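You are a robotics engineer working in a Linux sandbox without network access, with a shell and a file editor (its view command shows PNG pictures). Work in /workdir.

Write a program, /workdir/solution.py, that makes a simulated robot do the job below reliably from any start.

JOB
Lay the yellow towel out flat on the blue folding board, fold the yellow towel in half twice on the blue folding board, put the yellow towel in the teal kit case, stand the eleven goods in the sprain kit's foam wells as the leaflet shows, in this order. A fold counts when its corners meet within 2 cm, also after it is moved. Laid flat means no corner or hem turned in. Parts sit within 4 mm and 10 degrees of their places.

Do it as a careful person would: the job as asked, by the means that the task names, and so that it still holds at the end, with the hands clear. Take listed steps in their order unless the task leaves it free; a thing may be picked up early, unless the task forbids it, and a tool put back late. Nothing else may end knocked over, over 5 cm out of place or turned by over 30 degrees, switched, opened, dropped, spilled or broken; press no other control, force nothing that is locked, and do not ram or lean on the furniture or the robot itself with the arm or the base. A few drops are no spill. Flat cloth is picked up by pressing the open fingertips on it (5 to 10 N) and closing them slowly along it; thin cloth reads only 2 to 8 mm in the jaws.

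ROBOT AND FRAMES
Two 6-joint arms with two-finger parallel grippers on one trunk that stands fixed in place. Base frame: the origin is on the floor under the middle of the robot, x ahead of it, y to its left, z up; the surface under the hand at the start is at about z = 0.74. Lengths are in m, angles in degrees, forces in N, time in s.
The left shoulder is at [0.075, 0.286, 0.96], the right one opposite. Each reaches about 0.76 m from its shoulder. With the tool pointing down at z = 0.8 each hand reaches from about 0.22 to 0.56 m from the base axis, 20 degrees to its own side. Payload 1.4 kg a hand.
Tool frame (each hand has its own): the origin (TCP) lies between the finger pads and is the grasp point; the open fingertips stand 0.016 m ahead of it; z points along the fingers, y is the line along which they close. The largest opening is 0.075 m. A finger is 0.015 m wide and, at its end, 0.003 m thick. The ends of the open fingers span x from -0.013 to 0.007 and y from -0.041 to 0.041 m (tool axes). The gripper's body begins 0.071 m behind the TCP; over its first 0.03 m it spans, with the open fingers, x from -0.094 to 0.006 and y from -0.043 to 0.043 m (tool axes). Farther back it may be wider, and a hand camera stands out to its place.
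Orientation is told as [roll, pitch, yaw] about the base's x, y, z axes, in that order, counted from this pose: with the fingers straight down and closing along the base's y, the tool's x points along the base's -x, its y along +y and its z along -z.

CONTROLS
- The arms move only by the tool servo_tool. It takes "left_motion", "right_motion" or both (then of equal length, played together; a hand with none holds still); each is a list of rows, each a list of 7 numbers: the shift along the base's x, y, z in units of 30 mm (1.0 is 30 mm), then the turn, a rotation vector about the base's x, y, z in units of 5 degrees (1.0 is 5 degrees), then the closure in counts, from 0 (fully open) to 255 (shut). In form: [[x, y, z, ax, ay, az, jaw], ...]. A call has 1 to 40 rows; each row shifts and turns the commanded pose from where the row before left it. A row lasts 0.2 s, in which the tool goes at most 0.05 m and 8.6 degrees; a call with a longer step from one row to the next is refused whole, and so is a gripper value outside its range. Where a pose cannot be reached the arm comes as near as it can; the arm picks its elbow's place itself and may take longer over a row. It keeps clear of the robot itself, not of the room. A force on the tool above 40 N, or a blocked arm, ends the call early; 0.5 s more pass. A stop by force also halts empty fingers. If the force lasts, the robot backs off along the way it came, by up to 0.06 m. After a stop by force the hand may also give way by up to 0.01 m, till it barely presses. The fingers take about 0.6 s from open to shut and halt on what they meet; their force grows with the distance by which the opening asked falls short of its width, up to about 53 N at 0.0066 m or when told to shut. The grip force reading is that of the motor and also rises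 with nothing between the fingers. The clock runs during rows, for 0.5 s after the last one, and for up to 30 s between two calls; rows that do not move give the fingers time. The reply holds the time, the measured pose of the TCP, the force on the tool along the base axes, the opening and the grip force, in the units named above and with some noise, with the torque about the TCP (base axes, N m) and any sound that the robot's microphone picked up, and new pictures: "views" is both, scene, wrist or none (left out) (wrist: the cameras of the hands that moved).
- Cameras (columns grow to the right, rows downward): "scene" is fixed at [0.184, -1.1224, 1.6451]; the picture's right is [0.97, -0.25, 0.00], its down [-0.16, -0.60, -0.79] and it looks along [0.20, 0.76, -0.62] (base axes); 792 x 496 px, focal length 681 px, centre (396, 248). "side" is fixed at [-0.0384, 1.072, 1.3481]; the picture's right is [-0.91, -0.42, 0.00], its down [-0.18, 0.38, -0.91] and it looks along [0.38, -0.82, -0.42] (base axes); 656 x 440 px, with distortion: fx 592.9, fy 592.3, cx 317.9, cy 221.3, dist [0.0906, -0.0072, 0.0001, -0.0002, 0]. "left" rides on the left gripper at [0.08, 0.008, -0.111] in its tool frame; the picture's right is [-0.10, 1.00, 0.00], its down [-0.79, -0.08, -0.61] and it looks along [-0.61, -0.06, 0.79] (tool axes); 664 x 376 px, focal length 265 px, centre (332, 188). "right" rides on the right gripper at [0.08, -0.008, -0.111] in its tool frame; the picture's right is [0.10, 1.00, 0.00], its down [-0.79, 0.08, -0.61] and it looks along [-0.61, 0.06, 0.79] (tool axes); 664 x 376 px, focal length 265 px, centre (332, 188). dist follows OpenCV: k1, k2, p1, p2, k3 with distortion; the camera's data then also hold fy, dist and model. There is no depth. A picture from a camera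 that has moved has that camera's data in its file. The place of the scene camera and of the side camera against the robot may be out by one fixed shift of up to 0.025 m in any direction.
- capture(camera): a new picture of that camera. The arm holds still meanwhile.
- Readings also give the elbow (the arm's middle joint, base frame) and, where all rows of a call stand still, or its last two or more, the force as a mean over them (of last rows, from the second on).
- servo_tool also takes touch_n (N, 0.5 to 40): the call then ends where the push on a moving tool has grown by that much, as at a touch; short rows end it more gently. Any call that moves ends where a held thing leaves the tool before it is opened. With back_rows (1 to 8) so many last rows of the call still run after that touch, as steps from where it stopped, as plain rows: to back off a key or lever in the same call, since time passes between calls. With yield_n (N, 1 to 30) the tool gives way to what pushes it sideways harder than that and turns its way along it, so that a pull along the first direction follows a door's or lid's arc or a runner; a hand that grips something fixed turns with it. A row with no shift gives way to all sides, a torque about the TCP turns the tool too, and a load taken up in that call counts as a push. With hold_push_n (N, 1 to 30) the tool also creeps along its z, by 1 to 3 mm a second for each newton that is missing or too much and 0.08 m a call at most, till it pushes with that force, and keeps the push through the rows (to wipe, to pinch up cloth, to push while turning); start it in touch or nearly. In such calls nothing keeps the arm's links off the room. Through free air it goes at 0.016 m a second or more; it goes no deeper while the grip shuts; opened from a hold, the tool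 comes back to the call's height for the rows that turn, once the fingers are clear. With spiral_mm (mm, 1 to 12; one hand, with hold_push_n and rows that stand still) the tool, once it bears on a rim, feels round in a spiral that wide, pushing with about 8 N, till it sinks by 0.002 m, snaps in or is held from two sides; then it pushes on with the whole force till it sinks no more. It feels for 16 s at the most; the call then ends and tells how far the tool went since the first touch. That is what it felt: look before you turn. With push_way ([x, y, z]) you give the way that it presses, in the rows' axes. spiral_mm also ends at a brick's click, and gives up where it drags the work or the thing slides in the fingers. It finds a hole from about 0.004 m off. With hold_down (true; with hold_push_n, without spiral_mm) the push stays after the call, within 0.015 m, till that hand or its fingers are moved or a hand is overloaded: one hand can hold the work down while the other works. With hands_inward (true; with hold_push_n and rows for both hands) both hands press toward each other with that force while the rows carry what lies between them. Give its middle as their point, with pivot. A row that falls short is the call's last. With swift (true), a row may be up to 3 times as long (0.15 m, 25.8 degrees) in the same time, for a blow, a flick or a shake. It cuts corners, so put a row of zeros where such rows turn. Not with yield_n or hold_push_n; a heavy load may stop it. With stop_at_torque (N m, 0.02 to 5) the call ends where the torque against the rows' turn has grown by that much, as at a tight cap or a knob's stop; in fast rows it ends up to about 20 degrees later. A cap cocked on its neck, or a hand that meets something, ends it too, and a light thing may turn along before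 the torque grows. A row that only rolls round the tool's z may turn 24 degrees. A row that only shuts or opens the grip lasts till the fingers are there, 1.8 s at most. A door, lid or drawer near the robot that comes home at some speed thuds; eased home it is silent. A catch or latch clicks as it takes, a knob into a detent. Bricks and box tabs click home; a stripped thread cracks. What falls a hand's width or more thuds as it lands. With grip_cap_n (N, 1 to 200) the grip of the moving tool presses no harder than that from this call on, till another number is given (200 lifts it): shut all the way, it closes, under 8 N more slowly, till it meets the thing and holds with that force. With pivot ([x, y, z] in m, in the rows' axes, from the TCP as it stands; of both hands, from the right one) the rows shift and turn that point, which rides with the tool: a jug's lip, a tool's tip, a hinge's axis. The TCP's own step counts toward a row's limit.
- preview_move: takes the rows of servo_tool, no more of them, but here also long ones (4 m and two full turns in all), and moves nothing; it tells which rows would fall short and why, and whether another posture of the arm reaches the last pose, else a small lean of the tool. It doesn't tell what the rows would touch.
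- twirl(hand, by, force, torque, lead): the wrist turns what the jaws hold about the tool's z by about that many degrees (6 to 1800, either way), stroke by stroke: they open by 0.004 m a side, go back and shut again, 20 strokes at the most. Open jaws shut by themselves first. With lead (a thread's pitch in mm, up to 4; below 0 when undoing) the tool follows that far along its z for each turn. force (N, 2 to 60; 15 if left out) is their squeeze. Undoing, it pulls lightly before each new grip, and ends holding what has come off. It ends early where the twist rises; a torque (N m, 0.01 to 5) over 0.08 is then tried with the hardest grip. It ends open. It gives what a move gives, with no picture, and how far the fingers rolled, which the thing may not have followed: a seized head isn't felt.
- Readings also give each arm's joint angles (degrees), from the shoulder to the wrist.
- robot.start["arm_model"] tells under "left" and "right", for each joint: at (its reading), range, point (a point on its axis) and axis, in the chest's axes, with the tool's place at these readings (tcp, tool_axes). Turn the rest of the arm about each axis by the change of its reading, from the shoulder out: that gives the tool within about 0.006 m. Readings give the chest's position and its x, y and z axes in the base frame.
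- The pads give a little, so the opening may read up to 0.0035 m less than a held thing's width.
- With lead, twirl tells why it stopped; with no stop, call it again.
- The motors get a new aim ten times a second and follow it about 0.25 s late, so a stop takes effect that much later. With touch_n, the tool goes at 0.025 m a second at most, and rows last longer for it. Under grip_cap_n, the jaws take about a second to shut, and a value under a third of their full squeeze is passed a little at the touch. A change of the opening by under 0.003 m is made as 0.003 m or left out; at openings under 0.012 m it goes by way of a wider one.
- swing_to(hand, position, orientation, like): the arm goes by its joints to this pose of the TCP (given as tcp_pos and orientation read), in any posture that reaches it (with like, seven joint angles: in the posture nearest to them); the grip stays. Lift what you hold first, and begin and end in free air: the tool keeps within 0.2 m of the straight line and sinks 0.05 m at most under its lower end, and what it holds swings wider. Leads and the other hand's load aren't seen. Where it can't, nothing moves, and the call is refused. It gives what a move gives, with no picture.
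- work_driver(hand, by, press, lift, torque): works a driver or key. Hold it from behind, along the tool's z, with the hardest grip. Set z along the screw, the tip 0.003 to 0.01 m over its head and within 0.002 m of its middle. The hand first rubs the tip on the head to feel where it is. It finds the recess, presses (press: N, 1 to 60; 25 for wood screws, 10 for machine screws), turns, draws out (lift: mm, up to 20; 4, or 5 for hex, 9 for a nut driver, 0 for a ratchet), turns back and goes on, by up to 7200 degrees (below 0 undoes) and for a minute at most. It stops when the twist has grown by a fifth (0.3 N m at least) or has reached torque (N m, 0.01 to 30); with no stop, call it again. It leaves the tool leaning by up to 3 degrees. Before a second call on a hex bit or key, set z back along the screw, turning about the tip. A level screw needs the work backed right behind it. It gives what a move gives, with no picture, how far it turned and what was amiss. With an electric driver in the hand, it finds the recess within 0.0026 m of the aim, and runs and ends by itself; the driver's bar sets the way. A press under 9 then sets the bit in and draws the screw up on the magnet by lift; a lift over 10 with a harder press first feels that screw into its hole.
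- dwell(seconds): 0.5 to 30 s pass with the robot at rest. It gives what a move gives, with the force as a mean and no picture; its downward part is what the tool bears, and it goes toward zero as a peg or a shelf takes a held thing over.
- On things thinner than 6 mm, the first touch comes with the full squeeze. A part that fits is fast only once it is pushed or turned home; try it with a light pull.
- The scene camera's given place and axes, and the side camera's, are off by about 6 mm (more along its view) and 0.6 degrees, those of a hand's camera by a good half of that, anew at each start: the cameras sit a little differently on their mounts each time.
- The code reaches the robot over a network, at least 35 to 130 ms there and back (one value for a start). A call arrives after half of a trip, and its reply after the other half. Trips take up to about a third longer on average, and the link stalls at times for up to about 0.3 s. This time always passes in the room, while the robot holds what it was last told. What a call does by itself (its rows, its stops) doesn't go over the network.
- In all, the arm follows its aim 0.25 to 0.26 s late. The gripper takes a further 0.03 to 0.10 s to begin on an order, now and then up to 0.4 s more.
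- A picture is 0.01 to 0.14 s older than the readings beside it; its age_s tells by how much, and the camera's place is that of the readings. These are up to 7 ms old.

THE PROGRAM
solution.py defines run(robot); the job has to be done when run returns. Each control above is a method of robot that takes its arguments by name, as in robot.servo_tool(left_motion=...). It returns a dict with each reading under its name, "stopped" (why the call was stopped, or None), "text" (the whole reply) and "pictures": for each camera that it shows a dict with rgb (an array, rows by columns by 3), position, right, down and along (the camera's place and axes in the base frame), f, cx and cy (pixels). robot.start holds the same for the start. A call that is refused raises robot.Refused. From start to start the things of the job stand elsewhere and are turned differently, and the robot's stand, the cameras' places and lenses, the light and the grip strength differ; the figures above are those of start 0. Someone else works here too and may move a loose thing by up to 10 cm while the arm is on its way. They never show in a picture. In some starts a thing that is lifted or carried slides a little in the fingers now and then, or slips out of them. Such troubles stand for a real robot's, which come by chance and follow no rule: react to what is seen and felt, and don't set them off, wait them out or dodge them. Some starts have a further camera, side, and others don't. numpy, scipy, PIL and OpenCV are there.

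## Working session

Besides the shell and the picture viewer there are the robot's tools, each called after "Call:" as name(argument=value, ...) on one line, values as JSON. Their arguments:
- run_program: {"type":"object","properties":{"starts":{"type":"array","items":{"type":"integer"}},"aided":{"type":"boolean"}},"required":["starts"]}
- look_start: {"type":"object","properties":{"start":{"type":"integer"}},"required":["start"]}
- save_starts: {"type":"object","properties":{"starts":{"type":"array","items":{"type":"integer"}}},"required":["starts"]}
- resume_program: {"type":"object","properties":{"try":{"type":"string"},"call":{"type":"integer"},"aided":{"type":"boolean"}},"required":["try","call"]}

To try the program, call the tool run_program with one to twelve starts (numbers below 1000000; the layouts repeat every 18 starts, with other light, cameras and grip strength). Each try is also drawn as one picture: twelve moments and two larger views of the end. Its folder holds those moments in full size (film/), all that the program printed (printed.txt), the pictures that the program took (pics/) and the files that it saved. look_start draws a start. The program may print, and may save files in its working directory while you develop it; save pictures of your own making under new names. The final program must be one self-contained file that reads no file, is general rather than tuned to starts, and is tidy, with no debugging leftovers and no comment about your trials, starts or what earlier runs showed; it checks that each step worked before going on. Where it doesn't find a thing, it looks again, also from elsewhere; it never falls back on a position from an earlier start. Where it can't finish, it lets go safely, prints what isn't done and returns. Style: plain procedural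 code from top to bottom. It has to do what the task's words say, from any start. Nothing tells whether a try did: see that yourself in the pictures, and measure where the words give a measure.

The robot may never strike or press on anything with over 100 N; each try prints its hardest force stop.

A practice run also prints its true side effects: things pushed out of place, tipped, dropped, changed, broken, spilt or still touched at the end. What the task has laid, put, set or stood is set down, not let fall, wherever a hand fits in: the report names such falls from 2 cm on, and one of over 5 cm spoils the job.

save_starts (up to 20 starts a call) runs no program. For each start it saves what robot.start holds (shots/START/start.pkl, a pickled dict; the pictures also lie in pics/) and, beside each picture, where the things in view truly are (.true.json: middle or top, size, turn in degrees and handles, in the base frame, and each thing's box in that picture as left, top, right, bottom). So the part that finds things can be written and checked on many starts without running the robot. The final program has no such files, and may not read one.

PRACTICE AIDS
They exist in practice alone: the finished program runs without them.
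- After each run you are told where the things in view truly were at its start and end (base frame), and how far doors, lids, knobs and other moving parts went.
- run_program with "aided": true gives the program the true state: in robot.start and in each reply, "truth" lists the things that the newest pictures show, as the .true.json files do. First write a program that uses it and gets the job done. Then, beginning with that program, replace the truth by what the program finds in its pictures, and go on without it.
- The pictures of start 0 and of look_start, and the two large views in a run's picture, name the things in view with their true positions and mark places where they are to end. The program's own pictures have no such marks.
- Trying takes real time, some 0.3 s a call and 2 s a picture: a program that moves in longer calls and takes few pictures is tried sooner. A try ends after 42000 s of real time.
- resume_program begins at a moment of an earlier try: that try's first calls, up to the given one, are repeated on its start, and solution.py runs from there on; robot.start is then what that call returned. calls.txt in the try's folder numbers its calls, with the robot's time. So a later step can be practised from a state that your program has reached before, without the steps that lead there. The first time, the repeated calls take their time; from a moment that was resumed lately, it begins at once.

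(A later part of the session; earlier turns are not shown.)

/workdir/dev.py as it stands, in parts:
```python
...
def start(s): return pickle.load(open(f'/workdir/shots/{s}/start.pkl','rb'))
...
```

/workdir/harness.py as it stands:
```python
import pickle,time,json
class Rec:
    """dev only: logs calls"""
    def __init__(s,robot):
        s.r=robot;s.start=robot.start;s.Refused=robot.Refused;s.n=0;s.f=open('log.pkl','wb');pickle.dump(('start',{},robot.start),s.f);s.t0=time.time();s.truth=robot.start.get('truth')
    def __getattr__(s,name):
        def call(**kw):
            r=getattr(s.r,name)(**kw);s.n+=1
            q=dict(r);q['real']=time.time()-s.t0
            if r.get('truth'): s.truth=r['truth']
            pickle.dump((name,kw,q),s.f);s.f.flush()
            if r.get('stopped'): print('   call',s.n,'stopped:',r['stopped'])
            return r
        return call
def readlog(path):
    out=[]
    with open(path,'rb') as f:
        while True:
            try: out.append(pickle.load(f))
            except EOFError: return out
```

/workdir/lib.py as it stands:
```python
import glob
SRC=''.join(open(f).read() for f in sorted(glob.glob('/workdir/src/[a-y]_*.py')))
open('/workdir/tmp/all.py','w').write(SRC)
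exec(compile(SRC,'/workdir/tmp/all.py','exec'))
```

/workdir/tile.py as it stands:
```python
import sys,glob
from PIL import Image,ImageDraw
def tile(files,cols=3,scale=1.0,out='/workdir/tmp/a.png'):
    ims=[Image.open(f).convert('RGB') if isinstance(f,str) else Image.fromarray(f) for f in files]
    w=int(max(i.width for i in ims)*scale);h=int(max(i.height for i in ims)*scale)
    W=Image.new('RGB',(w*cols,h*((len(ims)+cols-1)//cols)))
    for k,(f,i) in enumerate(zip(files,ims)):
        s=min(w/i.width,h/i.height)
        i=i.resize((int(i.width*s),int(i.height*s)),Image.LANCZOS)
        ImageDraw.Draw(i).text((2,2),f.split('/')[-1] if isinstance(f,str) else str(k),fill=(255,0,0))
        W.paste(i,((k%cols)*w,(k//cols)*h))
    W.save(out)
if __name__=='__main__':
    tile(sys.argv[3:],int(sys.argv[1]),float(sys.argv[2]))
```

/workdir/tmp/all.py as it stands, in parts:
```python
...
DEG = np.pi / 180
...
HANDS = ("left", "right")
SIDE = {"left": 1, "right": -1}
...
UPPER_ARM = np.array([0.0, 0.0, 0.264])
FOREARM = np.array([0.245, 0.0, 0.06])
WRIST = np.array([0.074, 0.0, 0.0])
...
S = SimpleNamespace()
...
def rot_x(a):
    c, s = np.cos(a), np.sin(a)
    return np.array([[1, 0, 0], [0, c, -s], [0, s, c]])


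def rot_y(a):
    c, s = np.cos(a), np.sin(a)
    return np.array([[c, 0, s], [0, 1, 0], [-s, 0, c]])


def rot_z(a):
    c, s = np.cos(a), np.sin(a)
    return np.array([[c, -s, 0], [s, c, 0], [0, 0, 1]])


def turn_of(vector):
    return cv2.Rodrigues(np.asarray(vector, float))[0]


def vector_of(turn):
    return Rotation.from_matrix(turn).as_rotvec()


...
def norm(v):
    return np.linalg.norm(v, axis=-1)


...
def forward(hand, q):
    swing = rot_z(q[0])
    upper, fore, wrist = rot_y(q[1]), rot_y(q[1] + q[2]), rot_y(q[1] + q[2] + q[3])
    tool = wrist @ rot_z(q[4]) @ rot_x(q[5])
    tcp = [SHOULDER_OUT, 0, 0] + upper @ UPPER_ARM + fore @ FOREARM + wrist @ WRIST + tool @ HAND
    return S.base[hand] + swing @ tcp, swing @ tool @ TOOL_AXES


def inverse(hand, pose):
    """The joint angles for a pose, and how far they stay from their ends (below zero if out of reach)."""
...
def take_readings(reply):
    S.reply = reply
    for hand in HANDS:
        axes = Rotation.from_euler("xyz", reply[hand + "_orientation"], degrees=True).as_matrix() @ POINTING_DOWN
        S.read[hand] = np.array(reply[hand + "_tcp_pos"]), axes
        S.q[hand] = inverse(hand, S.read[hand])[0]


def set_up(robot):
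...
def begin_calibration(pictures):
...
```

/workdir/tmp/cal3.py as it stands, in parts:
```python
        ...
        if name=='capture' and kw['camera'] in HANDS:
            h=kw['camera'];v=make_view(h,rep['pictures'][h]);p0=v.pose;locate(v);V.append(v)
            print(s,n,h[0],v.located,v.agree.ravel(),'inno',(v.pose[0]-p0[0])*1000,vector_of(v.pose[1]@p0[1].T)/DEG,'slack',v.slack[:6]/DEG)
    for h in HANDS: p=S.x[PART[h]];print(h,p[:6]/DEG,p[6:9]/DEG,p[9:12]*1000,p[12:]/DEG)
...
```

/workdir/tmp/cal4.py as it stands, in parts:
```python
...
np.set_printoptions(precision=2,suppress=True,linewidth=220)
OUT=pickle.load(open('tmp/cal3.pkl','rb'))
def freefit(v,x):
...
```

```bash
cd /workdir && sed -i 's/^OUT=pickle.load/S.limits={h:np.array([[-3]*6,[3]*6]) for h in HANDS}\nOUT=pickle.load/' tmp/cal4.py && python3 tmp/cal4.py
```

```text
0 l q [-43.  15.   1.  73.  -1. -42.] tilt   1 dq [-1.44 -3.53  3.24 -4.03  0.81 -1.39] sum -4.3 dp [ 2. -6.  3.] sd 0.13 0.9
0 l q [-23.  26. -22.  79.  -1.  -3.] tilt   7 dq [-0.82 -4.23  5.12 -4.73  0.87  0.51] sum -3.8 dp [-1. -2.  3.] sd 0.21 1.7
0 l q [ -6.  25. -14.  80.  -2.  45.] tilt  -2 dq [-0.48 -3.85  4.44 -4.96  0.88  0.16] sum -4.4 dp [ 2. -0.  3.] sd 0.24 1.9
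0 l q [-23.  49. -40.  76.  10. -44.] tilt   5 dq [-0.53 -6.01  9.42 -7.34  0.56 -1.42] sum -3.9 dp [-1. -3.  5.] sd 0.17 1.0
0 l q [-39.  62. -45.  32.   0.  -3.] tilt  41 dq [-0.72 -6.32 11.01 -8.75  1.05 -0.38] sum -4.1 dp [-3. -5. 14.] sd 0.21 0.9
0 l q [-45.  69. -52.  32.  27. -24.] tilt  42 dq [-1.08 -7.41 13.14 -8.84  1.7  -1.59] sum -3.1 dp [-6. -8. 14.] sd 0.27 1.1
0 l q [-36.  33.  -0.  61.   3.  24.] tilt  -3 dq [-1.42 -3.08  3.41 -4.2   0.8  -1.11] sum -3.9 dp [ 4. -7.  3.] sd 0.41 2.5
0 l q [ -8.  59. -52.  81. -18.  70.] tilt   2 dq [ -0.11  -8.6   11.24 -10.77   0.91  -0.24] sum -8.1 dp [13.  2. 22.] sd 0.18 1.6
0 l q [-17.   2. -11.  79.  -4.   4.] tilt  20 dq [-0.13 -3.39  3.12 -3.21  0.7  -1.09] sum -3.5 dp [-2.  1.  4.] sd 0.24 2.4
0 l q [-32.  59. -41.  69.   0.  -1.] tilt   3 dq [-0.77 -5.69  9.58 -8.09  0.87 -0.91] sum -4.2 dp [ 1. -4.  3.] sd 0.25 2.5
0 r q [-42.   6.  12.  73.   0. -41.] tilt  -1 dq [-4.87 -3.94  4.08 -5.63  1.48  0.93] sum -5.5 dp [  2. -18.  -2.] sd 0.37 5.0
0 r q [ 13.  14.  -6.  82.   1. -23.] tilt   0 dq [ 0.13 -4.93  6.67 -6.79  0.36  5.86] sum -5.1 dp [-2.  6. -6.] sd 0.27 1.8
0 r q [ 17.  46. -40.  75.   0.  -6.] tilt   8 dq [ -0.09  -6.64  12.14 -10.4    0.18   5.67] sum -4.9 dp [ 0.  4. -3.] sd 0.19 0.9
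0 r q [ 19.  57. -44.  66. -10.  23.] tilt  11 dq [ -0.08  -7.38  14.78 -11.8    0.02   5.9 ] sum -4.4 dp [-1.  3. -4.] sd 0.17 0.6
0 r q [16. 44. -3. 11.  6. -9.] tilt  38 dq [ 0.08 -2.9   6.15 -8.13  0.34  4.62] sum -4.9 dp [1. 5. 7.] sd 0.15 0.5
0 r q [ 10.  54. -51.  81.   7. -53.] tilt   5 dq [ -0.24  -8.25  13.56 -11.82   0.33   4.78] sum -6.5 dp [4. 1. 7.] sd 0.35 1.5
0 r q [ 30.  51. -39.  67.  -2.  10.] tilt  11 dq [ 0.58 -5.52 11.15 -9.97 -0.21  6.76] sum -4.3 dp [ 2.  9. -5.] sd 0.15 0.6
0 r q [ 19.  53. -38.  75.  -2.  33.] tilt  -0 dq [  0.25  -6.45  12.48 -10.4    0.03   6.2 ] sum -4.4 dp [-0.  6. -6.] sd 0.18 1.0
0 r q [ 14.  -8.   8.  81.   0. -19.] tilt   9 dq [ 0.63 -4.57  4.37 -4.82 -0.08  5.89] sum -5.0 dp [-1.  7. -3.] sd 0.19 1.7
3 l q [-7.  2. 17. 71.  0. -7.] tilt   1 dq [ 0.99 -0.28 -0.75  1.18 -0.43  2.05] sum 0.2 dp [-2.  4.  5.] sd 0.15 1.3
3 l q [-0.  3.  8. 78.  0. -2.] tilt   2 dq [ 0.73 -0.05 -1.    1.22 -0.51  1.94] sum 0.2 dp [-1.  3.  5.] sd 0.19 1.5
3 l q [21.  8.  7. 79.  1. 40.] tilt  -3 dq [ 0.75  0.39 -1.2   0.94 -1.1   2.23] sum 0.1 dp [2. 2. 3.] sd 0.24 2.0
3 l q [ -2.  27.  -1.  66.   2. -39.] tilt  -2 dq [ 0.55 -0.28 -0.77  1.63 -0.73  1.31] sum 0.6 dp [-3.  2.  6.] sd 0.22 1.3
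3 l q [-33.  39. -13.  53.   1.  -4.] tilt  11 dq [ 0.63 -0.21 -0.3   1.07 -0.14  1.9 ] sum 0.6 dp [-3.  6.  3.] sd 0.23 0.9
3 l q [-40.  28.  17.  18.  21. -31.] tilt  26 dq [ 0.55 -0.49  0.37  1.1  -0.28  1.79] sum 1.0 dp [-7.  4.  0.] sd 0.12 0.5
3 l q [-19.  -3.  37.  50.   1.  19.] tilt   6 dq [ 0.5  -0.5  -0.71  1.39  0.2   1.55] sum 0.2 dp [-1.  4.  5.] sd 0.28 2.1
3 l q [ 1. 32. -2. 60.  0. 63.] tilt  -0 dq [ 0.08  0.82 -2.02  1.19 -0.51  1.18] sum -0.0 dp [ 5. -1.  3.] sd 0.56 3.7
3 l q [ 15. -21.   3.  81.  -0.   4.] tilt  26 dq [ 1.71 -0.29 -0.59  1.12 -1.38  2.71] sum 0.2 dp [-4.  4.  3.] sd 0.29 2.5
3 l q [-18.  34.   6.  52.  -1.  -3.] tilt  -2 dq [ 0.75 -0.13 -0.88  1.5  -0.25  1.84] sum 0.5 dp [-1.  5.  5.] sd 0.26 1.1
3 r q [-0.  4. 15. 70. -1. -1.] tilt   1 dq [-0.44 -0.72  0.6  -1.16  0.33 -6.84] sum -1.3 dp [ 2. -6. -0.] sd 0.24 2.5
3 r q [ 11.  13.  -5.  77.   0. -11.] tilt   5 dq [-0.31 -0.14 -0.13 -0.84  0.08 -6.75] sum -1.1 dp [ 5. -6.  1.] sd 0.31 2.6
3 r q [ 44.  50. -43.  80.   1.   3.] tilt   4 dq [-0.15  1.15 -1.46 -0.67  0.07 -7.  ] sum -1.0 dp [ 7. -6. -3.] sd 0.30 1.4
3 r q [ 44.  46. -19.  52.  -7.  36.] tilt  11 dq [ 0.12  0.48  0.09 -1.22 -0.24 -6.79] sum -0.6 dp [ 1. -4. -4.] sd 0.18 0.5
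3 r q [38. 32. 14. -0.  9.  3.] tilt  45 dq [ 0.1   1.18 -1.04 -0.62 -0.36 -6.95] sum -0.5 dp [ 7. -5. -3.] sd 0.15 0.6
3 r q [ 38.  33. -12.  64.   4. -39.] tilt   4 dq [-0.1   1.32 -1.55 -0.56  0.24 -6.48] sum -0.8 dp [12. -4. -3.] sd 0.22 1.1
3 r q [ 55.  57. -53.  69.  -3.  23.] tilt  17 dq [-0.25  0.99 -0.83 -0.85 -0.23 -6.82] sum -0.7 dp [ 4. -8. -4.] sd 0.17 0.9
3 r q [ 47.  50. -24.  70.  -2.  43.] tilt  -5 dq [ 0.09  0.32  0.41 -1.53 -0.54 -6.64] sum -0.8 dp [ 0. -5. -5.] sd 0.30 1.2
3 r q [13. -2. -3. 84.  5. -8.] tilt  11 dq [ 0.29 -0.62  0.98 -1.67  0.09 -6.35] sum -1.3 dp [ 4. -3. -2.] sd 0.22 2.6
8 l q [-33.  18.  -3.  74.   1. -32.] tilt   1 dq [-0.34  2.72 -3.04  3.62  3.3   3.23] sum 3.3 dp [-3. 10. -1.] sd 0.19 1.3
8 l q [-23.   5.   3.  77.  -2.  -5.] tilt   4 dq [-0.69  2.95 -2.49  3.14  3.07  3.69] sum 3.6 dp [-2.  8. -2.] sd 0.26 2.1
8 l q [ 2. -2. 15. 77. -2. 40.] tilt   0 dq [-2.06  2.88 -2.04  2.76  2.92  2.14] sum 3.6 dp [0. 1. 0.] sd 0.26 2.4
8 l q [-18.  26.  -2.  62.  -2. -43.] tilt   3 dq [-0.8   2.81 -3.8   4.36  3.05  2.06] sum 3.4 dp [-3.  5. -2.] sd 0.19 1.1
8 l q [-47.  43.  -7.  31.  15. -33.] tilt  24 dq [  0.18   4.55 -11.4    6.58   3.31   3.52] sum -0.3 dp [23. 13. 15.] sd 0.15 0.5
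8 l q [-41.   6.  28.  51.  -7.  21.] tilt   6 dq [ 0.14  2.41 -2.62  4.51  3.56  3.82] sum 4.3 dp [-6. 14.  1.] sd 0.39 3.2
8 l q [-12.  31.  -2.  56.  -5.  62.] tilt   4 dq [-1.06  2.95 -3.62  3.92  2.88  2.7 ] sum 3.3 dp [ 1.  2. -3.] sd 0.24 2.2
8 l q [-12. -22.   2.  81.  -6.   4.] tilt  29 dq [-1.75  1.32 -0.55  2.68  4.    1.25] sum 3.4 dp [-6.  6. -5.] sd 0.26 3.7
8 r q [-34.   6.  13.  72.  -0. -33.] tilt  -1 dq [ 0.76  1.23 -1.01 -0.   -0.04  2.57] sum 0.2 dp [ 4.  5. -1.] sd 0.23 2.8
8 r q [ 12.  17. -11.  81.   1. -21.] tilt   2 dq [ 0.95  1.46 -2.03  0.7  -0.72  2.73] sum 0.1 dp [5. 5. 1.] sd 0.34 2.3
8 r q [ 30.  35. -19.  77.   1.  -3.] tilt  -4 dq [ 0.51  2.51 -3.88  2.03 -1.    2.42] sum 0.7 dp [ 7.  2. -0.] sd 0.20 1.1
8 r q [31. 33.  2. 40. -9. 27.] tilt  15 dq [-0.4   1.69 -2.76  1.55 -0.62  1.75] sum 0.5 dp [ 7. -4. -0.] sd 0.18 0.7
8 r q [26. 22. 30. -7.  9. -7.] tilt  45 dq [ 0.62  0.49 -1.72  1.56 -0.96  1.76] sum 0.3 dp [4. 3. 2.] sd 0.16 0.6
8 r q [ 23.  24.   3.  57.   5. -48.] tilt   6 dq [ 1.05  0.81 -1.04  0.92 -0.66  2.53] sum 0.7 dp [-0.  6. -0.] sd 0.30 1.3
8 r q [39. 30. -6. 54. -1.  1.] tilt  12 dq [ 0.16  2.05 -3.18  1.99 -1.17  2.58] sum 0.9 dp [ 5. -0.  0.] sd 0.17 0.7
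8 r q [35. 30.  1. 54. -1. 35.] tilt   5 dq [-0.16  1.85 -2.88  1.63 -0.99  1.71] sum 0.6 dp [ 7. -3. -0.] sd 0.28 1.4
8 r q [ 13.  -3.   3.  80.   1. -17.] tilt  10 dq [ 1.19  1.29 -1.43  0.7  -1.18  2.39] sum 0.6 dp [3. 4. 1.] sd 0.31 2.8
10 l q [-17.  15.   1.  73.  -0. -17.] tilt   1 dq [ 1.36  0.97 -0.59 -0.12 -0.61 -1.77] sum 0.3 dp [ 4.  4. -3.] sd 0.15 1.3
10 l q [ -1.  18. -14.  79.  -0.   2.] tilt   7 dq [ 0.99  1.36 -1.22  0.1  -1.01 -1.88] sum 0.2 dp [ 5.  2. -3.] sd 0.19 1.6
10 l q [ 16.  27. -19.  81.   2.  47.] tilt   1 dq [-0.03  1.42 -1.43 -0.08 -0.99 -2.65] sum -0.1 dp [ 5. -4. -4.] sd 0.22 1.8
10 l q [ -2.  48. -37.  81.   1. -36.] tilt  -1 dq [ 1.39  1.71 -2.33  1.15 -0.78 -1.72] sum 0.5 dp [ 4.  7. -2.] sd 0.24 1.5
10 l q [-29.  60. -50.  56.   0.  -1.] tilt  24 dq [ 0.76  3.79 -6.85  4.02 -0.55 -2.09] sum 1.0 dp [ 3.  4. -3.] sd 0.22 0.8
10 l q [-33.  55. -30.  37.  20. -26.] tilt  27 dq [ 1.26  1.81 -2.77  2.   -0.93 -1.94] sum 1.0 dp [ 1.  8. -5.] sd 0.12 0.4
10 l q [-14.  15.  16.  54.   0.  25.] tilt   5 dq [ 0.33  1.6  -1.44  0.17 -0.43 -2.43] sum 0.3 dp [ 5. -1. -3.] sd 0.20 1.3
10 l q [  0.  57. -47.  79.   0.  68.] tilt   1 dq [-0.11  1.42 -2.08  0.6  -0.62 -3.23] sum -0.1 dp [ 1. -4. -3.] sd 0.16 1.4
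10 l q [ 10.   3. -17.  83.  -0.   8.] tilt  21 dq [ 1.01  0.92 -0.46 -0.24 -1.16 -2.03] sum 0.2 dp [ 4.  0. -2.] sd 0.28 2.6
10 l q [-9. 37.  0. 55. -0.  1.] tilt  -1 dq [ 1.    1.66 -2.05  0.83 -0.69 -2.17] sum 0.4 dp [ 5.  3. -3.] sd 0.36 2.7
10 r q [-26.   6.  13.  72.  -1. -25.] tilt  -1 dq [-0.31 -3.52  3.18 -1.78  0.2  -5.72] sum -2.1 dp [-5. -5.  1.] sd 0.52 7.7
10 r q [ 11.  13.  -5.  78.   1. -14.] tilt   4 dq [ 2.05 -4.05  5.41 -4.14 -0.73 -3.36] sum -2.8 dp [-5.  6. -3.] sd 0.55 3.1
10 r q [ 31.  50. -44.  63.   1.   5.] tilt  20 dq [ 1.88 -3.47  6.58 -4.92 -1.47 -3.86] sum -1.8 dp [-2. 10. -0.] sd 0.24 1.0
10 r q [ 33.  65. -57.  58. -15.  34.] tilt  25 dq [ 1.61 -2.99  6.31 -4.79 -1.33 -3.99] sum -1.5 dp [-1. 10. -0.] sd 0.20 0.8
10 r q [ 28.  55. -22.  16.   7.   1.] tilt  41 dq [ 1.81 -1.81  4.37 -4.21 -1.71 -4.46] sum -1.6 dp [-3. 10. -1.] sd 0.13 0.5
10 r q [ 23.  64. -69.  85.  11. -43.] tilt  11 dq [  1.35 -10.64  17.13 -12.06  -1.2   -4.28] sum -5.6 dp [ 8.  6. 17.] sd 0.12 0.6
10 r q [ 42.  60. -48.  53.  -7.  20.] tilt  25 dq [ 1.8  -2.02  5.49 -4.08 -1.73 -3.84] sum -0.6 dp [-3. 10. -6.] sd 0.16 0.7
10 r q [ 36.  60. -48.  66. -10.  45.] tilt  12 dq [ 2.13 -1.32  3.12 -3.09 -1.32 -3.51] sum -1.3 dp [ 0. 14. -2.] sd 0.20 1.0
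10 r q [  9.  -7.  -1.  83.   5. -11.] tilt  15 dq [ 2.89 -3.35  3.23 -2.37 -1.33 -2.77] sum -2.5 dp [-5.  6. -1.] sd 0.20 2.3
```

```bash
cd /workdir && cat > tmp/cal5.py <<'EOF'
import sys;sys.path.insert(0,'/workdir')
from lib import *
from harness import *
np.set_printoptions(precision=2,suppress=True,linewidth=200)
class R: pass
for s in (0,8,10):
    log=readlog(f'/workdir/runs/003_start{s}/log.pkl')
    r=R();r.start=log[0][2];set_up(r);begin_calibration(r.start['pictures'])
    for n,(name,kw,rep) in enumerate(log[:36]):
        if name=='servo_tool': take_readings(rep);last=rep;lk=kw
        if name=='capture' and kw['camera'] in HANDS:
            h=kw['camera'];p=rep['pictures'][h];d=p['position']-(S.read[h][0]+S.read[h][1]@S.mount[h][0])
            extra=[l for l in last['text'].split('\n') if not any(l.startswith(k) for k in('left_','right_','clock','chest')) and 'allow a turn' not in l]
            if norm(d)>.001 or extra: print(s,n,h,d*1000,p.get('age_s'),last[h+'_force'],len(lk[h+'_motion']),extra)
EOF
python3 tmp/cal5.py
```

```text
0 4 right [ 1.21  0.58 -0.19] 0.043 [-6.8, -2.4, -2.2] 5 []
0 6 right [ 0.93  1.8  -1.4 ] 0.048 [-9.3, -3.4, -2.1] 4 []
0 8 right [ 3.28 -0.54 -1.02] 0.026 [7.5, 2.4, -1.7] 7 []
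0 10 right [ 0.91 -1.21  2.07] 0.052 [-6.1, -0.6, -1.7] 7 []
0 12 right [ 0.19  2.53 -1.08] 0.03 [2.4, 1.6, 1.8] 7 []
0 16 right [ 1.02 -1.68 -0.76] 0.05 [1.5, 2.9, 3.7] 8 []
0 18 left [0.37 3.62 0.59] 0.041 [-6.1, 2.7, -3.3] 5 []
0 20 left [1.18 1.29 0.2 ] 0.043 [6.5, -1.3, 0.9] 5 []
0 22 left [ 0.79 -1.8   0.03] 0.031 [-8.1, 3.5, -2.2] 11 []
0 24 left [ 1.55 -0.05 -0.46] 0.032 [-8.1, 5.4, 0.6] 10 []
0 26 left [-0.26 -0.98  0.01] 0.037 [-7.3, 9.0, -0.2] 5 []
0 30 left [2.35 0.08 1.21] 0.044 [-6.7, 2.2, -1.2] 6 []
0 32 left [-1.85 -1.2  -1.49] 0.028 [1.6, 0.9, 2.0] 9 []
8 2 right [-0.42  1.65  0.36] 0.04 [-5.6, -0.5, -2.6] 6 []
8 4 right [0.06 2.38 0.03] 0.043 [-5.6, -2.6, -1.9] 4 []
8 6 right [ 1.14  2.57 -0.73] 0.046 [5.3, 2.5, -0.3] 6 []
8 8 right [2.53 1.01 0.78] 0.029 [4.4, 2.0, -1.6] 7 []
8 10 right [-0.99  0.9   0.97] 0.026 [-5.4, -1.2, 0.0] 8 []
8 12 right [-0.61  2.01  0.28] 0.019 [-3.9, -5.3, -1.2] 7 ['right hand out of reach, approached as far as the arm can: row 6 (row 6: the arm would meet the other arm; short by 0.011 m and 3.0 degrees)']
8 18 left [ 0.44  1.49 -0.26] 0.018 [3.2, -2.7, 1.5] 3 []
8 20 left [ 1.93  1.19 -0.23] 0.031 [4.3, -1.1, 2.5] 4 []
8 22 left [ 0.88 -1.67  0.19] 0.037 [-6.2, 2.5, -1.4] 9 []
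8 24 left [0.27 1.39 1.8 ] 0.032 [-7.3, 6.0, -1.3] 9 []
8 26 left [ 1.64 -2.8  -0.51] 0.041 [5.4, -5.1, -2.3] 5 []
8 30 left [1.07 0.44 0.36] 0.034 [-6.1, 1.5, -1.1] 6 []
8 32 left [-0.81 -1.44 -0.57] 0.042 [1.4, 0.4, 3.8] 9 []
8 35 left [ 0.97 -1.07 -1.1 ] 0.018 [1.2, 0.7, 1.5] 9 []
10 2 right [-1.04  1.07  0.02] 0.057 [-5.6, 0.0, -2.2] 6 []
10 4 right [-0.57  0.8  -0.25] 0.04 [-7.0, -5.3, -3.5] 8 []
10 10 right [-1.77 -1.74 -0.57] 0.038 [-4.5, -1.9, -0.1] 7 []
10 12 right [-1.03  0.5  -1.41] 0.031 [-1.8, -2.2, 0.3] 8 []
10 20 left [0.83 1.44 0.42] 0.025 [-6.7, -1.6, -4.0] 4 []
10 22 left [ 0.42 -1.11  0.01] 0.052 [-7.8, 0.8, -1.2] 10 []
10 26 left [ 0.16 -0.45 -1.21] 0.045 [7.4, -5.9, -0.9] 5 []
10 30 left [0.41 0.4  0.93] 0.028 [-10.8, -0.3, -1.6] 6 []
10 32 left [-0.32 -1.12 -0.23] 0.055 [3.2, -0.3, 3.8] 10 []
```

```bash
cd /workdir && cat > tmp/cal5.py <<'EOF'
import sys;sys.path.insert(0,'/workdir')
from lib import *
from harness import *
np.set_printoptions(precision=1,suppress=True,linewidth=200)
class R: pass
for s,ns in ((0,(7,9,25,27,29,31)),(8,(21,23,25,27,34)),(10,(5,7,9,11))):
    log=readlog(f'/workdir/runs/003_start{s}/log.pkl')
    r=R();r.start=log[0][2];set_up(r);begin_calibration(r.start['pictures'])
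    for n,(name,kw,rep) in enumerate(log[:36]):
        if name=='servo_tool':
            take_readings(rep)
            h='left' if 'left_motion' in kw else 'right'
            if n in ns:
                a=(np.delete(rep[h+'_joint angles'],2)-[0,0,90,0,90,0])*[-SIDE[h],1,1,1,SIDE[h],-SIDE[h]]
                print(s,n,h,a,a-S.q[h]/DEG,rep[h+'_tcp_pos'],rep[h+'_force'],rep[h+'_moment'],rep[h+'_elbow'])
EOF
python3 tmp/cal5.py; python3 tile.py 3 0.7 runs/003_start0/pics/035_left.png runs/003_start10/pics/012_right.png runs/003_start8/pics/028_left.png runs/003_start8/pics/030_left.png runs/003_start8/film/0[5-6]*.png; ls runs/003_start8/film runs/003_start8/pics/*png runs/003_start10/pics/*right.png | tr '\n' ' ' | sed 's/runs.003_start[0-9]*.pics.//g'
```

```text
0 7 right [16.2 44.1 -3.  10.7  5.9 -8.9] [ 0.   0.1  0.   0.   0.  -0. ] [0.5783, -0.1392, 0.819] [7.5, 2.4, -1.7] [-0.04, 0.08, -0.1] [0.2561, -0.243, 1.1499]
0 9 right [  9.6  54.3 -50.3  81.2   6.6 -52.5] [ 0.1 -0.1  0.2 -0.2 -0.   0. ] [0.5324, -0.2363, 0.9121] [-6.1, -0.6, -1.7] [0.02, -0.07, -0.03] [0.2911, -0.2608, 1.114]
0 25 left [-45.5  68.6 -52.1  31.8  27.2 -24.3] [-0.   0.  -0.1  0.1  0.  -0.1] [0.5521, -0.1148, 0.8454] [-7.3, 9.0, -0.2] [-0.01, -0.03, -0.04] [0.246, 0.111, 1.0559]
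0 27 left [-36.5  32.6  -0.5  60.6   2.9  23.9] [-0.   0.  -0.   0.1 -0.  -0. ] [0.3574, 0.1129, 0.866] [4.2, -3.8, -0.5] [0.01, -0.09, 0.03] [0.1899, 0.204, 1.1819]
0 29 left [ -8.2  59.1 -52.5  81.  -18.2  70.3] [ 0.   0.2 -0.3  0.2  0.  -0. ] [0.5454, 0.2172, 0.8819] [-6.7, 2.2, -1.2] [-0.05, -0.08, 0.02] [0.3042, 0.265, 1.0961]
0 31 left [-17.    2.1 -11.2  79.3  -3.7   4. ] [-0.   0.1 -0.1  0.1 -0.1  0. ] [0.3466, 0.2046, 1.0807] [1.6, 0.9, 2.0] [-0.07, -0.13, -0.07] [0.0879, 0.2909, 1.2241]
8 21 left [-18.3  26.1  -1.8  62.3  -2.2 -42.7] [ 0.  -0.1  0.1 -0.1 -0.  -0.1] [0.3964, 0.1506, 0.9104] [-6.2, 2.5, -1.4] [0.03, 0.04, 0.01] [0.189, 0.2571, 1.1969]
8 23 left [-43.   63.6 -60.6  69.3  -2.7  -5.1] [-0.   0.2 -0.4  0.2 -0.   0. ] [0.4435, -0.0735, 0.8827] [-7.3, 6.0, -1.3] [0.01, -0.15, 0.04] [0.2481, 0.125, 1.078]
8 25 left [-47.4  42.8  -7.3  30.7  14.6 -32.6] [ 0. -0.  0.  0. -0.  0.] [0.4105, -0.0531, 0.8249] [5.4, -5.1, -2.3] [0.08, 0.11, -0.08] [0.195, 0.1529, 1.1541]
8 27 left [-40.9   5.7  27.6  50.8  -7.3  20.9] [-0.1 -0.1  0.  -0.  -0.1 -0. ] [0.259, 0.1209, 0.8942] [3.2, -3.8, 0.1] [0.01, -0.06, 0.04] [0.0948, 0.27, 1.223]
8 34 left [-31.   29.3  16.   43.6  -5.2  -3.6] [ 0.   0.1 -0.1 -0.   0.   0. ] [0.329, 0.1173, 0.8185] [1.2, 0.7, 1.5] [0.0, 0.04, -0.08] [0.1881, 0.2232, 1.1901]
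10 5 right [ 32.7  64.6 -56.7  57.6 -14.9  33.8] [ 0.  -0.1  0.1  0.   0.1 -0. ] [0.5556, -0.0053, 0.8642] [-9.1, -7.0, -0.9] [-0.04, 0.14, 0.05] [0.278, -0.1601, 1.0733]
10 7 right [ 27.9  54.7 -21.6  15.9   7.2   0.5] [-0.   0.  -0.1  0.   0.1 -0. ] [0.5775, -0.002, 0.8197] [7.2, 5.1, -0.4] [-0.02, 0.08, -0.08] [0.2681, -0.1899, 1.1128]
10 9 right [ 23.   63.6 -68.9  84.6  10.5 -43.1] [-0.   0.1 -0.1  0.  -0.  -0.1] [0.5273, -0.1005, 0.9149] [-4.5, -1.9, -0.1] [0.01, -0.08, -0.06] [0.2961, -0.1999, 1.0769]
10 11 right [ 42.3  59.6 -47.8  53.2  -6.8  20.4] [-0.  -0.  -0.   0.1  0.   0.1] [0.4803, 0.0765, 0.866] [-1.8, -2.2, 0.3] [-0.08, 0.11, 0.09] [0.2429, -0.1329, 1.093]
000_right.png 002_right.png 005_right.png 007_right.png 009_right.png 012_right.png 014_right.png 016_right.png 019_right.png 000_left.png 000_right.png 000_scene.png 000_side.png 002_right.png 004_right.png 007_right.png 009_right.png 011_right.png 014_right.png 016_right.png 018_right.png 021_left.png 023_left.png 025_left.png 028_left.png 030_left.png 032_left.png 035_left.png 037_left.png 038_scene.png 040_left.png 044_left.png 045_scene.png 047_scene.png 048_side.png 049_left.png 052_scene.png 055_scene.png 056_left.png  runs/003_start8/film: 00_0s.png 01_6s.png 02_13s.png 03_25s.png 04_32s.png 05_35s.png 06_43s.png 07_43s.png 08_47s.png 09_52s.png 10_57s.png 11_57s.png 
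```

```bash
cd /workdir && python3 - <<'EOF'
s=open('tmp/cal3.py').read()
s=s.replace("h=kw['camera'];v=make_view","h=kw['camera'];p=rep['pictures'][h];Rt=Rotation.from_matrix(np.c_[p['right'],p['down'],p['along']]).as_matrix()@S.mount[h][1].T;S.q[h]=inverse(h,(p['position']-Rt@S.mount[h][0],Rt))[0];v=make_view")
s=s.replace("            print(s,n,h[0]","            0 and print(s,n,h[0]")
open('tmp/cal3.py','w').write(s)
EOF
python3 tmp/cal3.py >/dev/null; python3 tmp/cal4.py > /dev/null; cat > tmp/cal6.py <<'EOF'
import sys;sys.path.insert(0,'/workdir')
from lib import *
import pickle
np.set_printoptions(precision=1,suppress=True,linewidth=220)
S.limits={h:np.array([[-3]*6,[3]*6]) for h in HANDS}
OUT=pickle.load(open('tmp/cal4.pkl','rb'))
def grav(h,q):
    def U(q):
        upper, fore, wrist = rot_y(q[1]), rot_y(q[1] + q[2]), rot_y(q[1] + q[2] + q[3]);tool = wrist @ rot_z(q[4]) @ rot_x(q[5])
        e=upper@UPPER_ARM;w=e+fore@FOREARM;c=w+wrist@WRIST;t=c+tool@np.array([.06,0,-.005])
        return 9.8*(1.2*e[2]/2+1.0*(e[2]+w[2])/2+.45*(w[2]+c[2])/2+.4*c[2]+.7*t[2])
    return np.array([-(U(q+1e-6*np.eye(6)[j])-U(q))/1e-6 for j in range(6)])
def model(h,v,x,mount):
    q=v['q'];dq=x[:6]+x[15:21]*v['g']+x[21:27]*v['play']+x[30:36]*np.tanh(v['g']/.1)
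    t,Rm=forward(h,q+dq*DEG);t=t+x[12:15]/1000+rot_z(q[0])@x[27:30]/1000
    t0=forward(h,q)[0];t=t+(t0-t)*x[36]
    return (t+Rm@(mount[0]+x[9:12]/1000),Rm@turn_of(x[6:9]*DEG)@mount[1]),t-t0
z=1e-4
base=dict(off=[5]*6,mr=[.4]*3,mt=[4]*3,sh=[z]*3,g=[z]*6,pl=[z]*6,arm=[z]*3,gs=[z]*6,al=[z])
MOD={'M1':{}, 'sh':dict(sh=[15]*3),'g':dict(g=[.5,.5,.5,2,4,4]),'pl':dict(pl=[.4]*6),'arm':dict(arm=[15]*3),'gs':dict(gs=[1]*6),'al':dict(al=[1])}
for s,D in OUT.items():
  S.base=D['base']
  for h in HANDS:
    V=[v for v in D['V'] if v['h']==h]
    for v in V:
        v['g']=grav(h,v['q']);C=np.linalg.inv(v['H'])*.6**2+np.diag(np.r_[[.1*DEG]*3,[.0005]*3]**2);v['W']=np.linalg.cholesky(np.linalg.inv(C)).T
    out=[]
    for name,m in MOD.items():
        sig=np.concatenate(list({**base,**m}.values()))
        def res(x): 
            return [np.r_[vector_of(v['free'][1]@p[1].T),v['free'][0]-p[0]] for v in V for p in [model(h,v,x,D['mount'][h])[0]]]
        act=sig>z
        def full(y): x=np.zeros(37);x[act]=y;return x
        r=least_squares(lambda y:np.r_[np.ravel([v['W']@e for v,e in zip(V,res(full(y)))]),y/sig[act]],np.zeros(act.sum()),loss='cauchy',f_scale=2)
        out.append('%s %.0f'%(name,r.cost))
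        if name in sys.argv[1:]:
            x=full(r.x);print('  ',name,x[:6],x[6:9],x[9:12],r.x[12:])
            if 'v' in sys.argv:
              for v,e in zip(V,res(x)): print('     ',(v['q']/DEG).round(0),e[:3]/DEG,e[3:]*1000,model(h,v,x,D['mount'][h])[1]*1000)
    print(s,h,out)
EOF
python3 tmp/cal6.py M1 al g
```

```text
   M1 [-0.7 -1.3  2.9 -4.8  0.2 -0.7] [-0.4 -0.9 -0. ] [ 8.   2.1 -8.8] []
   g [-1.  -5.   9.3 -6.9  0.1 -0.9] [-0.7  0.1 -0.1] [ 1.9  3.1 -9.9] [-0.   0.2 -0.7  1.1 -4.7 -0.4]
   al [-1.1 -1.6  3.2 -5.1  0.2 -1. ] [-0.6 -0.8 -0. ] [ 4.4  1.2 -6.5] [0.4]
0 left ['M1 125', 'sh 74', 'g 109', 'pl 108', 'arm 85', 'gs 121', 'al 119']
   M1 [ 0.1 -0.8  1.8 -4.2  1.5  5.5] [ 1.2 -1.4  0.1] [13.9 -2.7  1. ] []
   g [ 0.1 -5.  -6.7 -5.1  1.2  5.6] [ 0.8 -0.4  0.1] [ 5.2 -3.4  4.1] [ 0.   0.1  2.3 -0.6 -1.4 -0.4]
   al [-1.2 -4.2 -1.2  1.4  1.2  4.3] [ 0.6 -0.3 -0. ] [ 1.6  4.1 -0.2] [1.1]
0 right ['M1 132', 'sh 69', 'g 117', 'pl 108', 'arm 90', 'gs 114', 'al 114']
   M1 [ 0.3  0.2 -0.3  0.4 -1.4  1.4] [-1.   0.  -0.1] [ 0.5  4.  -3.6] []
   g [ 0.3 -0.2 -0.1  0.5 -1.4  1.5] [-1.  -0.  -0.1] [ 0.4  3.7 -2.5] [-0.   0.  -0.1  0.7  2.1 -0.4]
   al [ 0.3  0.1 -0.2  0.4 -1.2  1.5] [-0.8  0.  -0.1] [-0.3  4.2 -3.3] [-1.]
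3 left ['M1 70', 'sh 68', 'g 64', 'pl 50', 'arm 69', 'gs 66', 'al 66']
   M1 [ 0.   0.7 -0.5 -0.5  0.6 -6.6] [ 0.7 -0.6  0. ] [-1.  -1.7  1.2] []
   g [-0.   0.4 -0.5 -0.3  0.6 -6.8] [ 0.7 -0.7 -0. ] [-0.7 -1.2  3.5] [ 0.   0.  -0.   0.7  2.  -0.1]
   al [-0.   0.5 -0.3 -0.4  0.6 -6.6] [ 0.6 -0.6 -0. ] [-0.9  0.1  1.2] [-0.4]
3 right ['M1 63', 'sh 55', 'g 59', 'pl 43', 'arm 60', 'gs 60', 'al 62']
   M1 [-0.9  1.5 -6.9  8.7  3.1  2.7] [-0.  -0.2  0. ] [-2.7 -1.  24.6] []
   g [-0.7  2.4 -3.6  8.5  2.9  2.9] [-0.2 -0.1  0.1] [-3.3 -2.5 25.3] [ 0.  -0.2 -0.6 -1.   4.1  0.2]
   al [ -0.4   0.9 -10.   12.4   3.1   3.2] [-0.1 -0.2  0. ] [-2.4 -0.9 23.5] [0.5]
8 left ['M1 104', 'sh 92', 'g 90', 'pl 89', 'arm 91', 'gs 99', 'al 98']
   M1 [-0.2  0.8 -0.3  0.5 -0.1  1.6] [ 0.8 -0.4 -0. ] [-5.5  2.3 -1.4] []
   g [-0.1 -0.  -0.4  0.6 -0.3  1.8] [ 0.7 -0.3 -0. ] [-5.8  2.   1.5] [ 0.   0.   0.   0.9 -1.5 -0.1]
   al [-0.   0.7 -0.6  0.8 -0.3  1.8] [ 0.7 -0.4 -0. ] [-6.5  1.2 -1.9] [-0.9]
8 right ['M1 47', 'sh 47', 'g 43', 'pl 34', 'arm 46', 'gs 47', 'al 47']
   M1 [ 0.7  0.1  0.7 -0.2 -1.1 -2.4] [-0.4 -0.3 -0.1] [-7.4  2.3  0.3] []
   g [ 0.6 -0.7 -0.3 -0.4 -1.1 -2.4] [-0.5 -0.1 -0.1] [-8.1  2.2  0.5] [-0.   0.1  0.3  0.8  0.7 -0.4]
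   al [ 0.4  0.1  0.2  0.1 -0.9 -2.5] [-0.3 -0.1 -0.1] [-7.7  4.6  0.4] [-0.8]
10 left ['M1 58', 'sh 57', 'g 45', 'pl 40', 'arm 54', 'gs 56', 'al 54']
   M1 [ 1.3 -0.6  1.7 -1.9 -0.2 -4.2] [ 0.6 -1.1 -0.1] [ 2.8  1.  -0.6] []
   g [ 1.3 -2.6  0.3 -2.  -0.5 -4.2] [ 0.4 -0.9 -0.1] [2.7 1.2 3. ] [-0.   0.1  0.4 -0.   1.7  0.4]
   al [ 1.  -0.4  1.3 -1.5 -0.3 -4.5] [ 0.4 -1.1 -0.1] [ 3.4  2.1 -1.2] [-0.5]
10 right ['M1 110', 'sh 102', 'g 99', 'pl 90', 'arm 102', 'gs 108', 'al 109']
```

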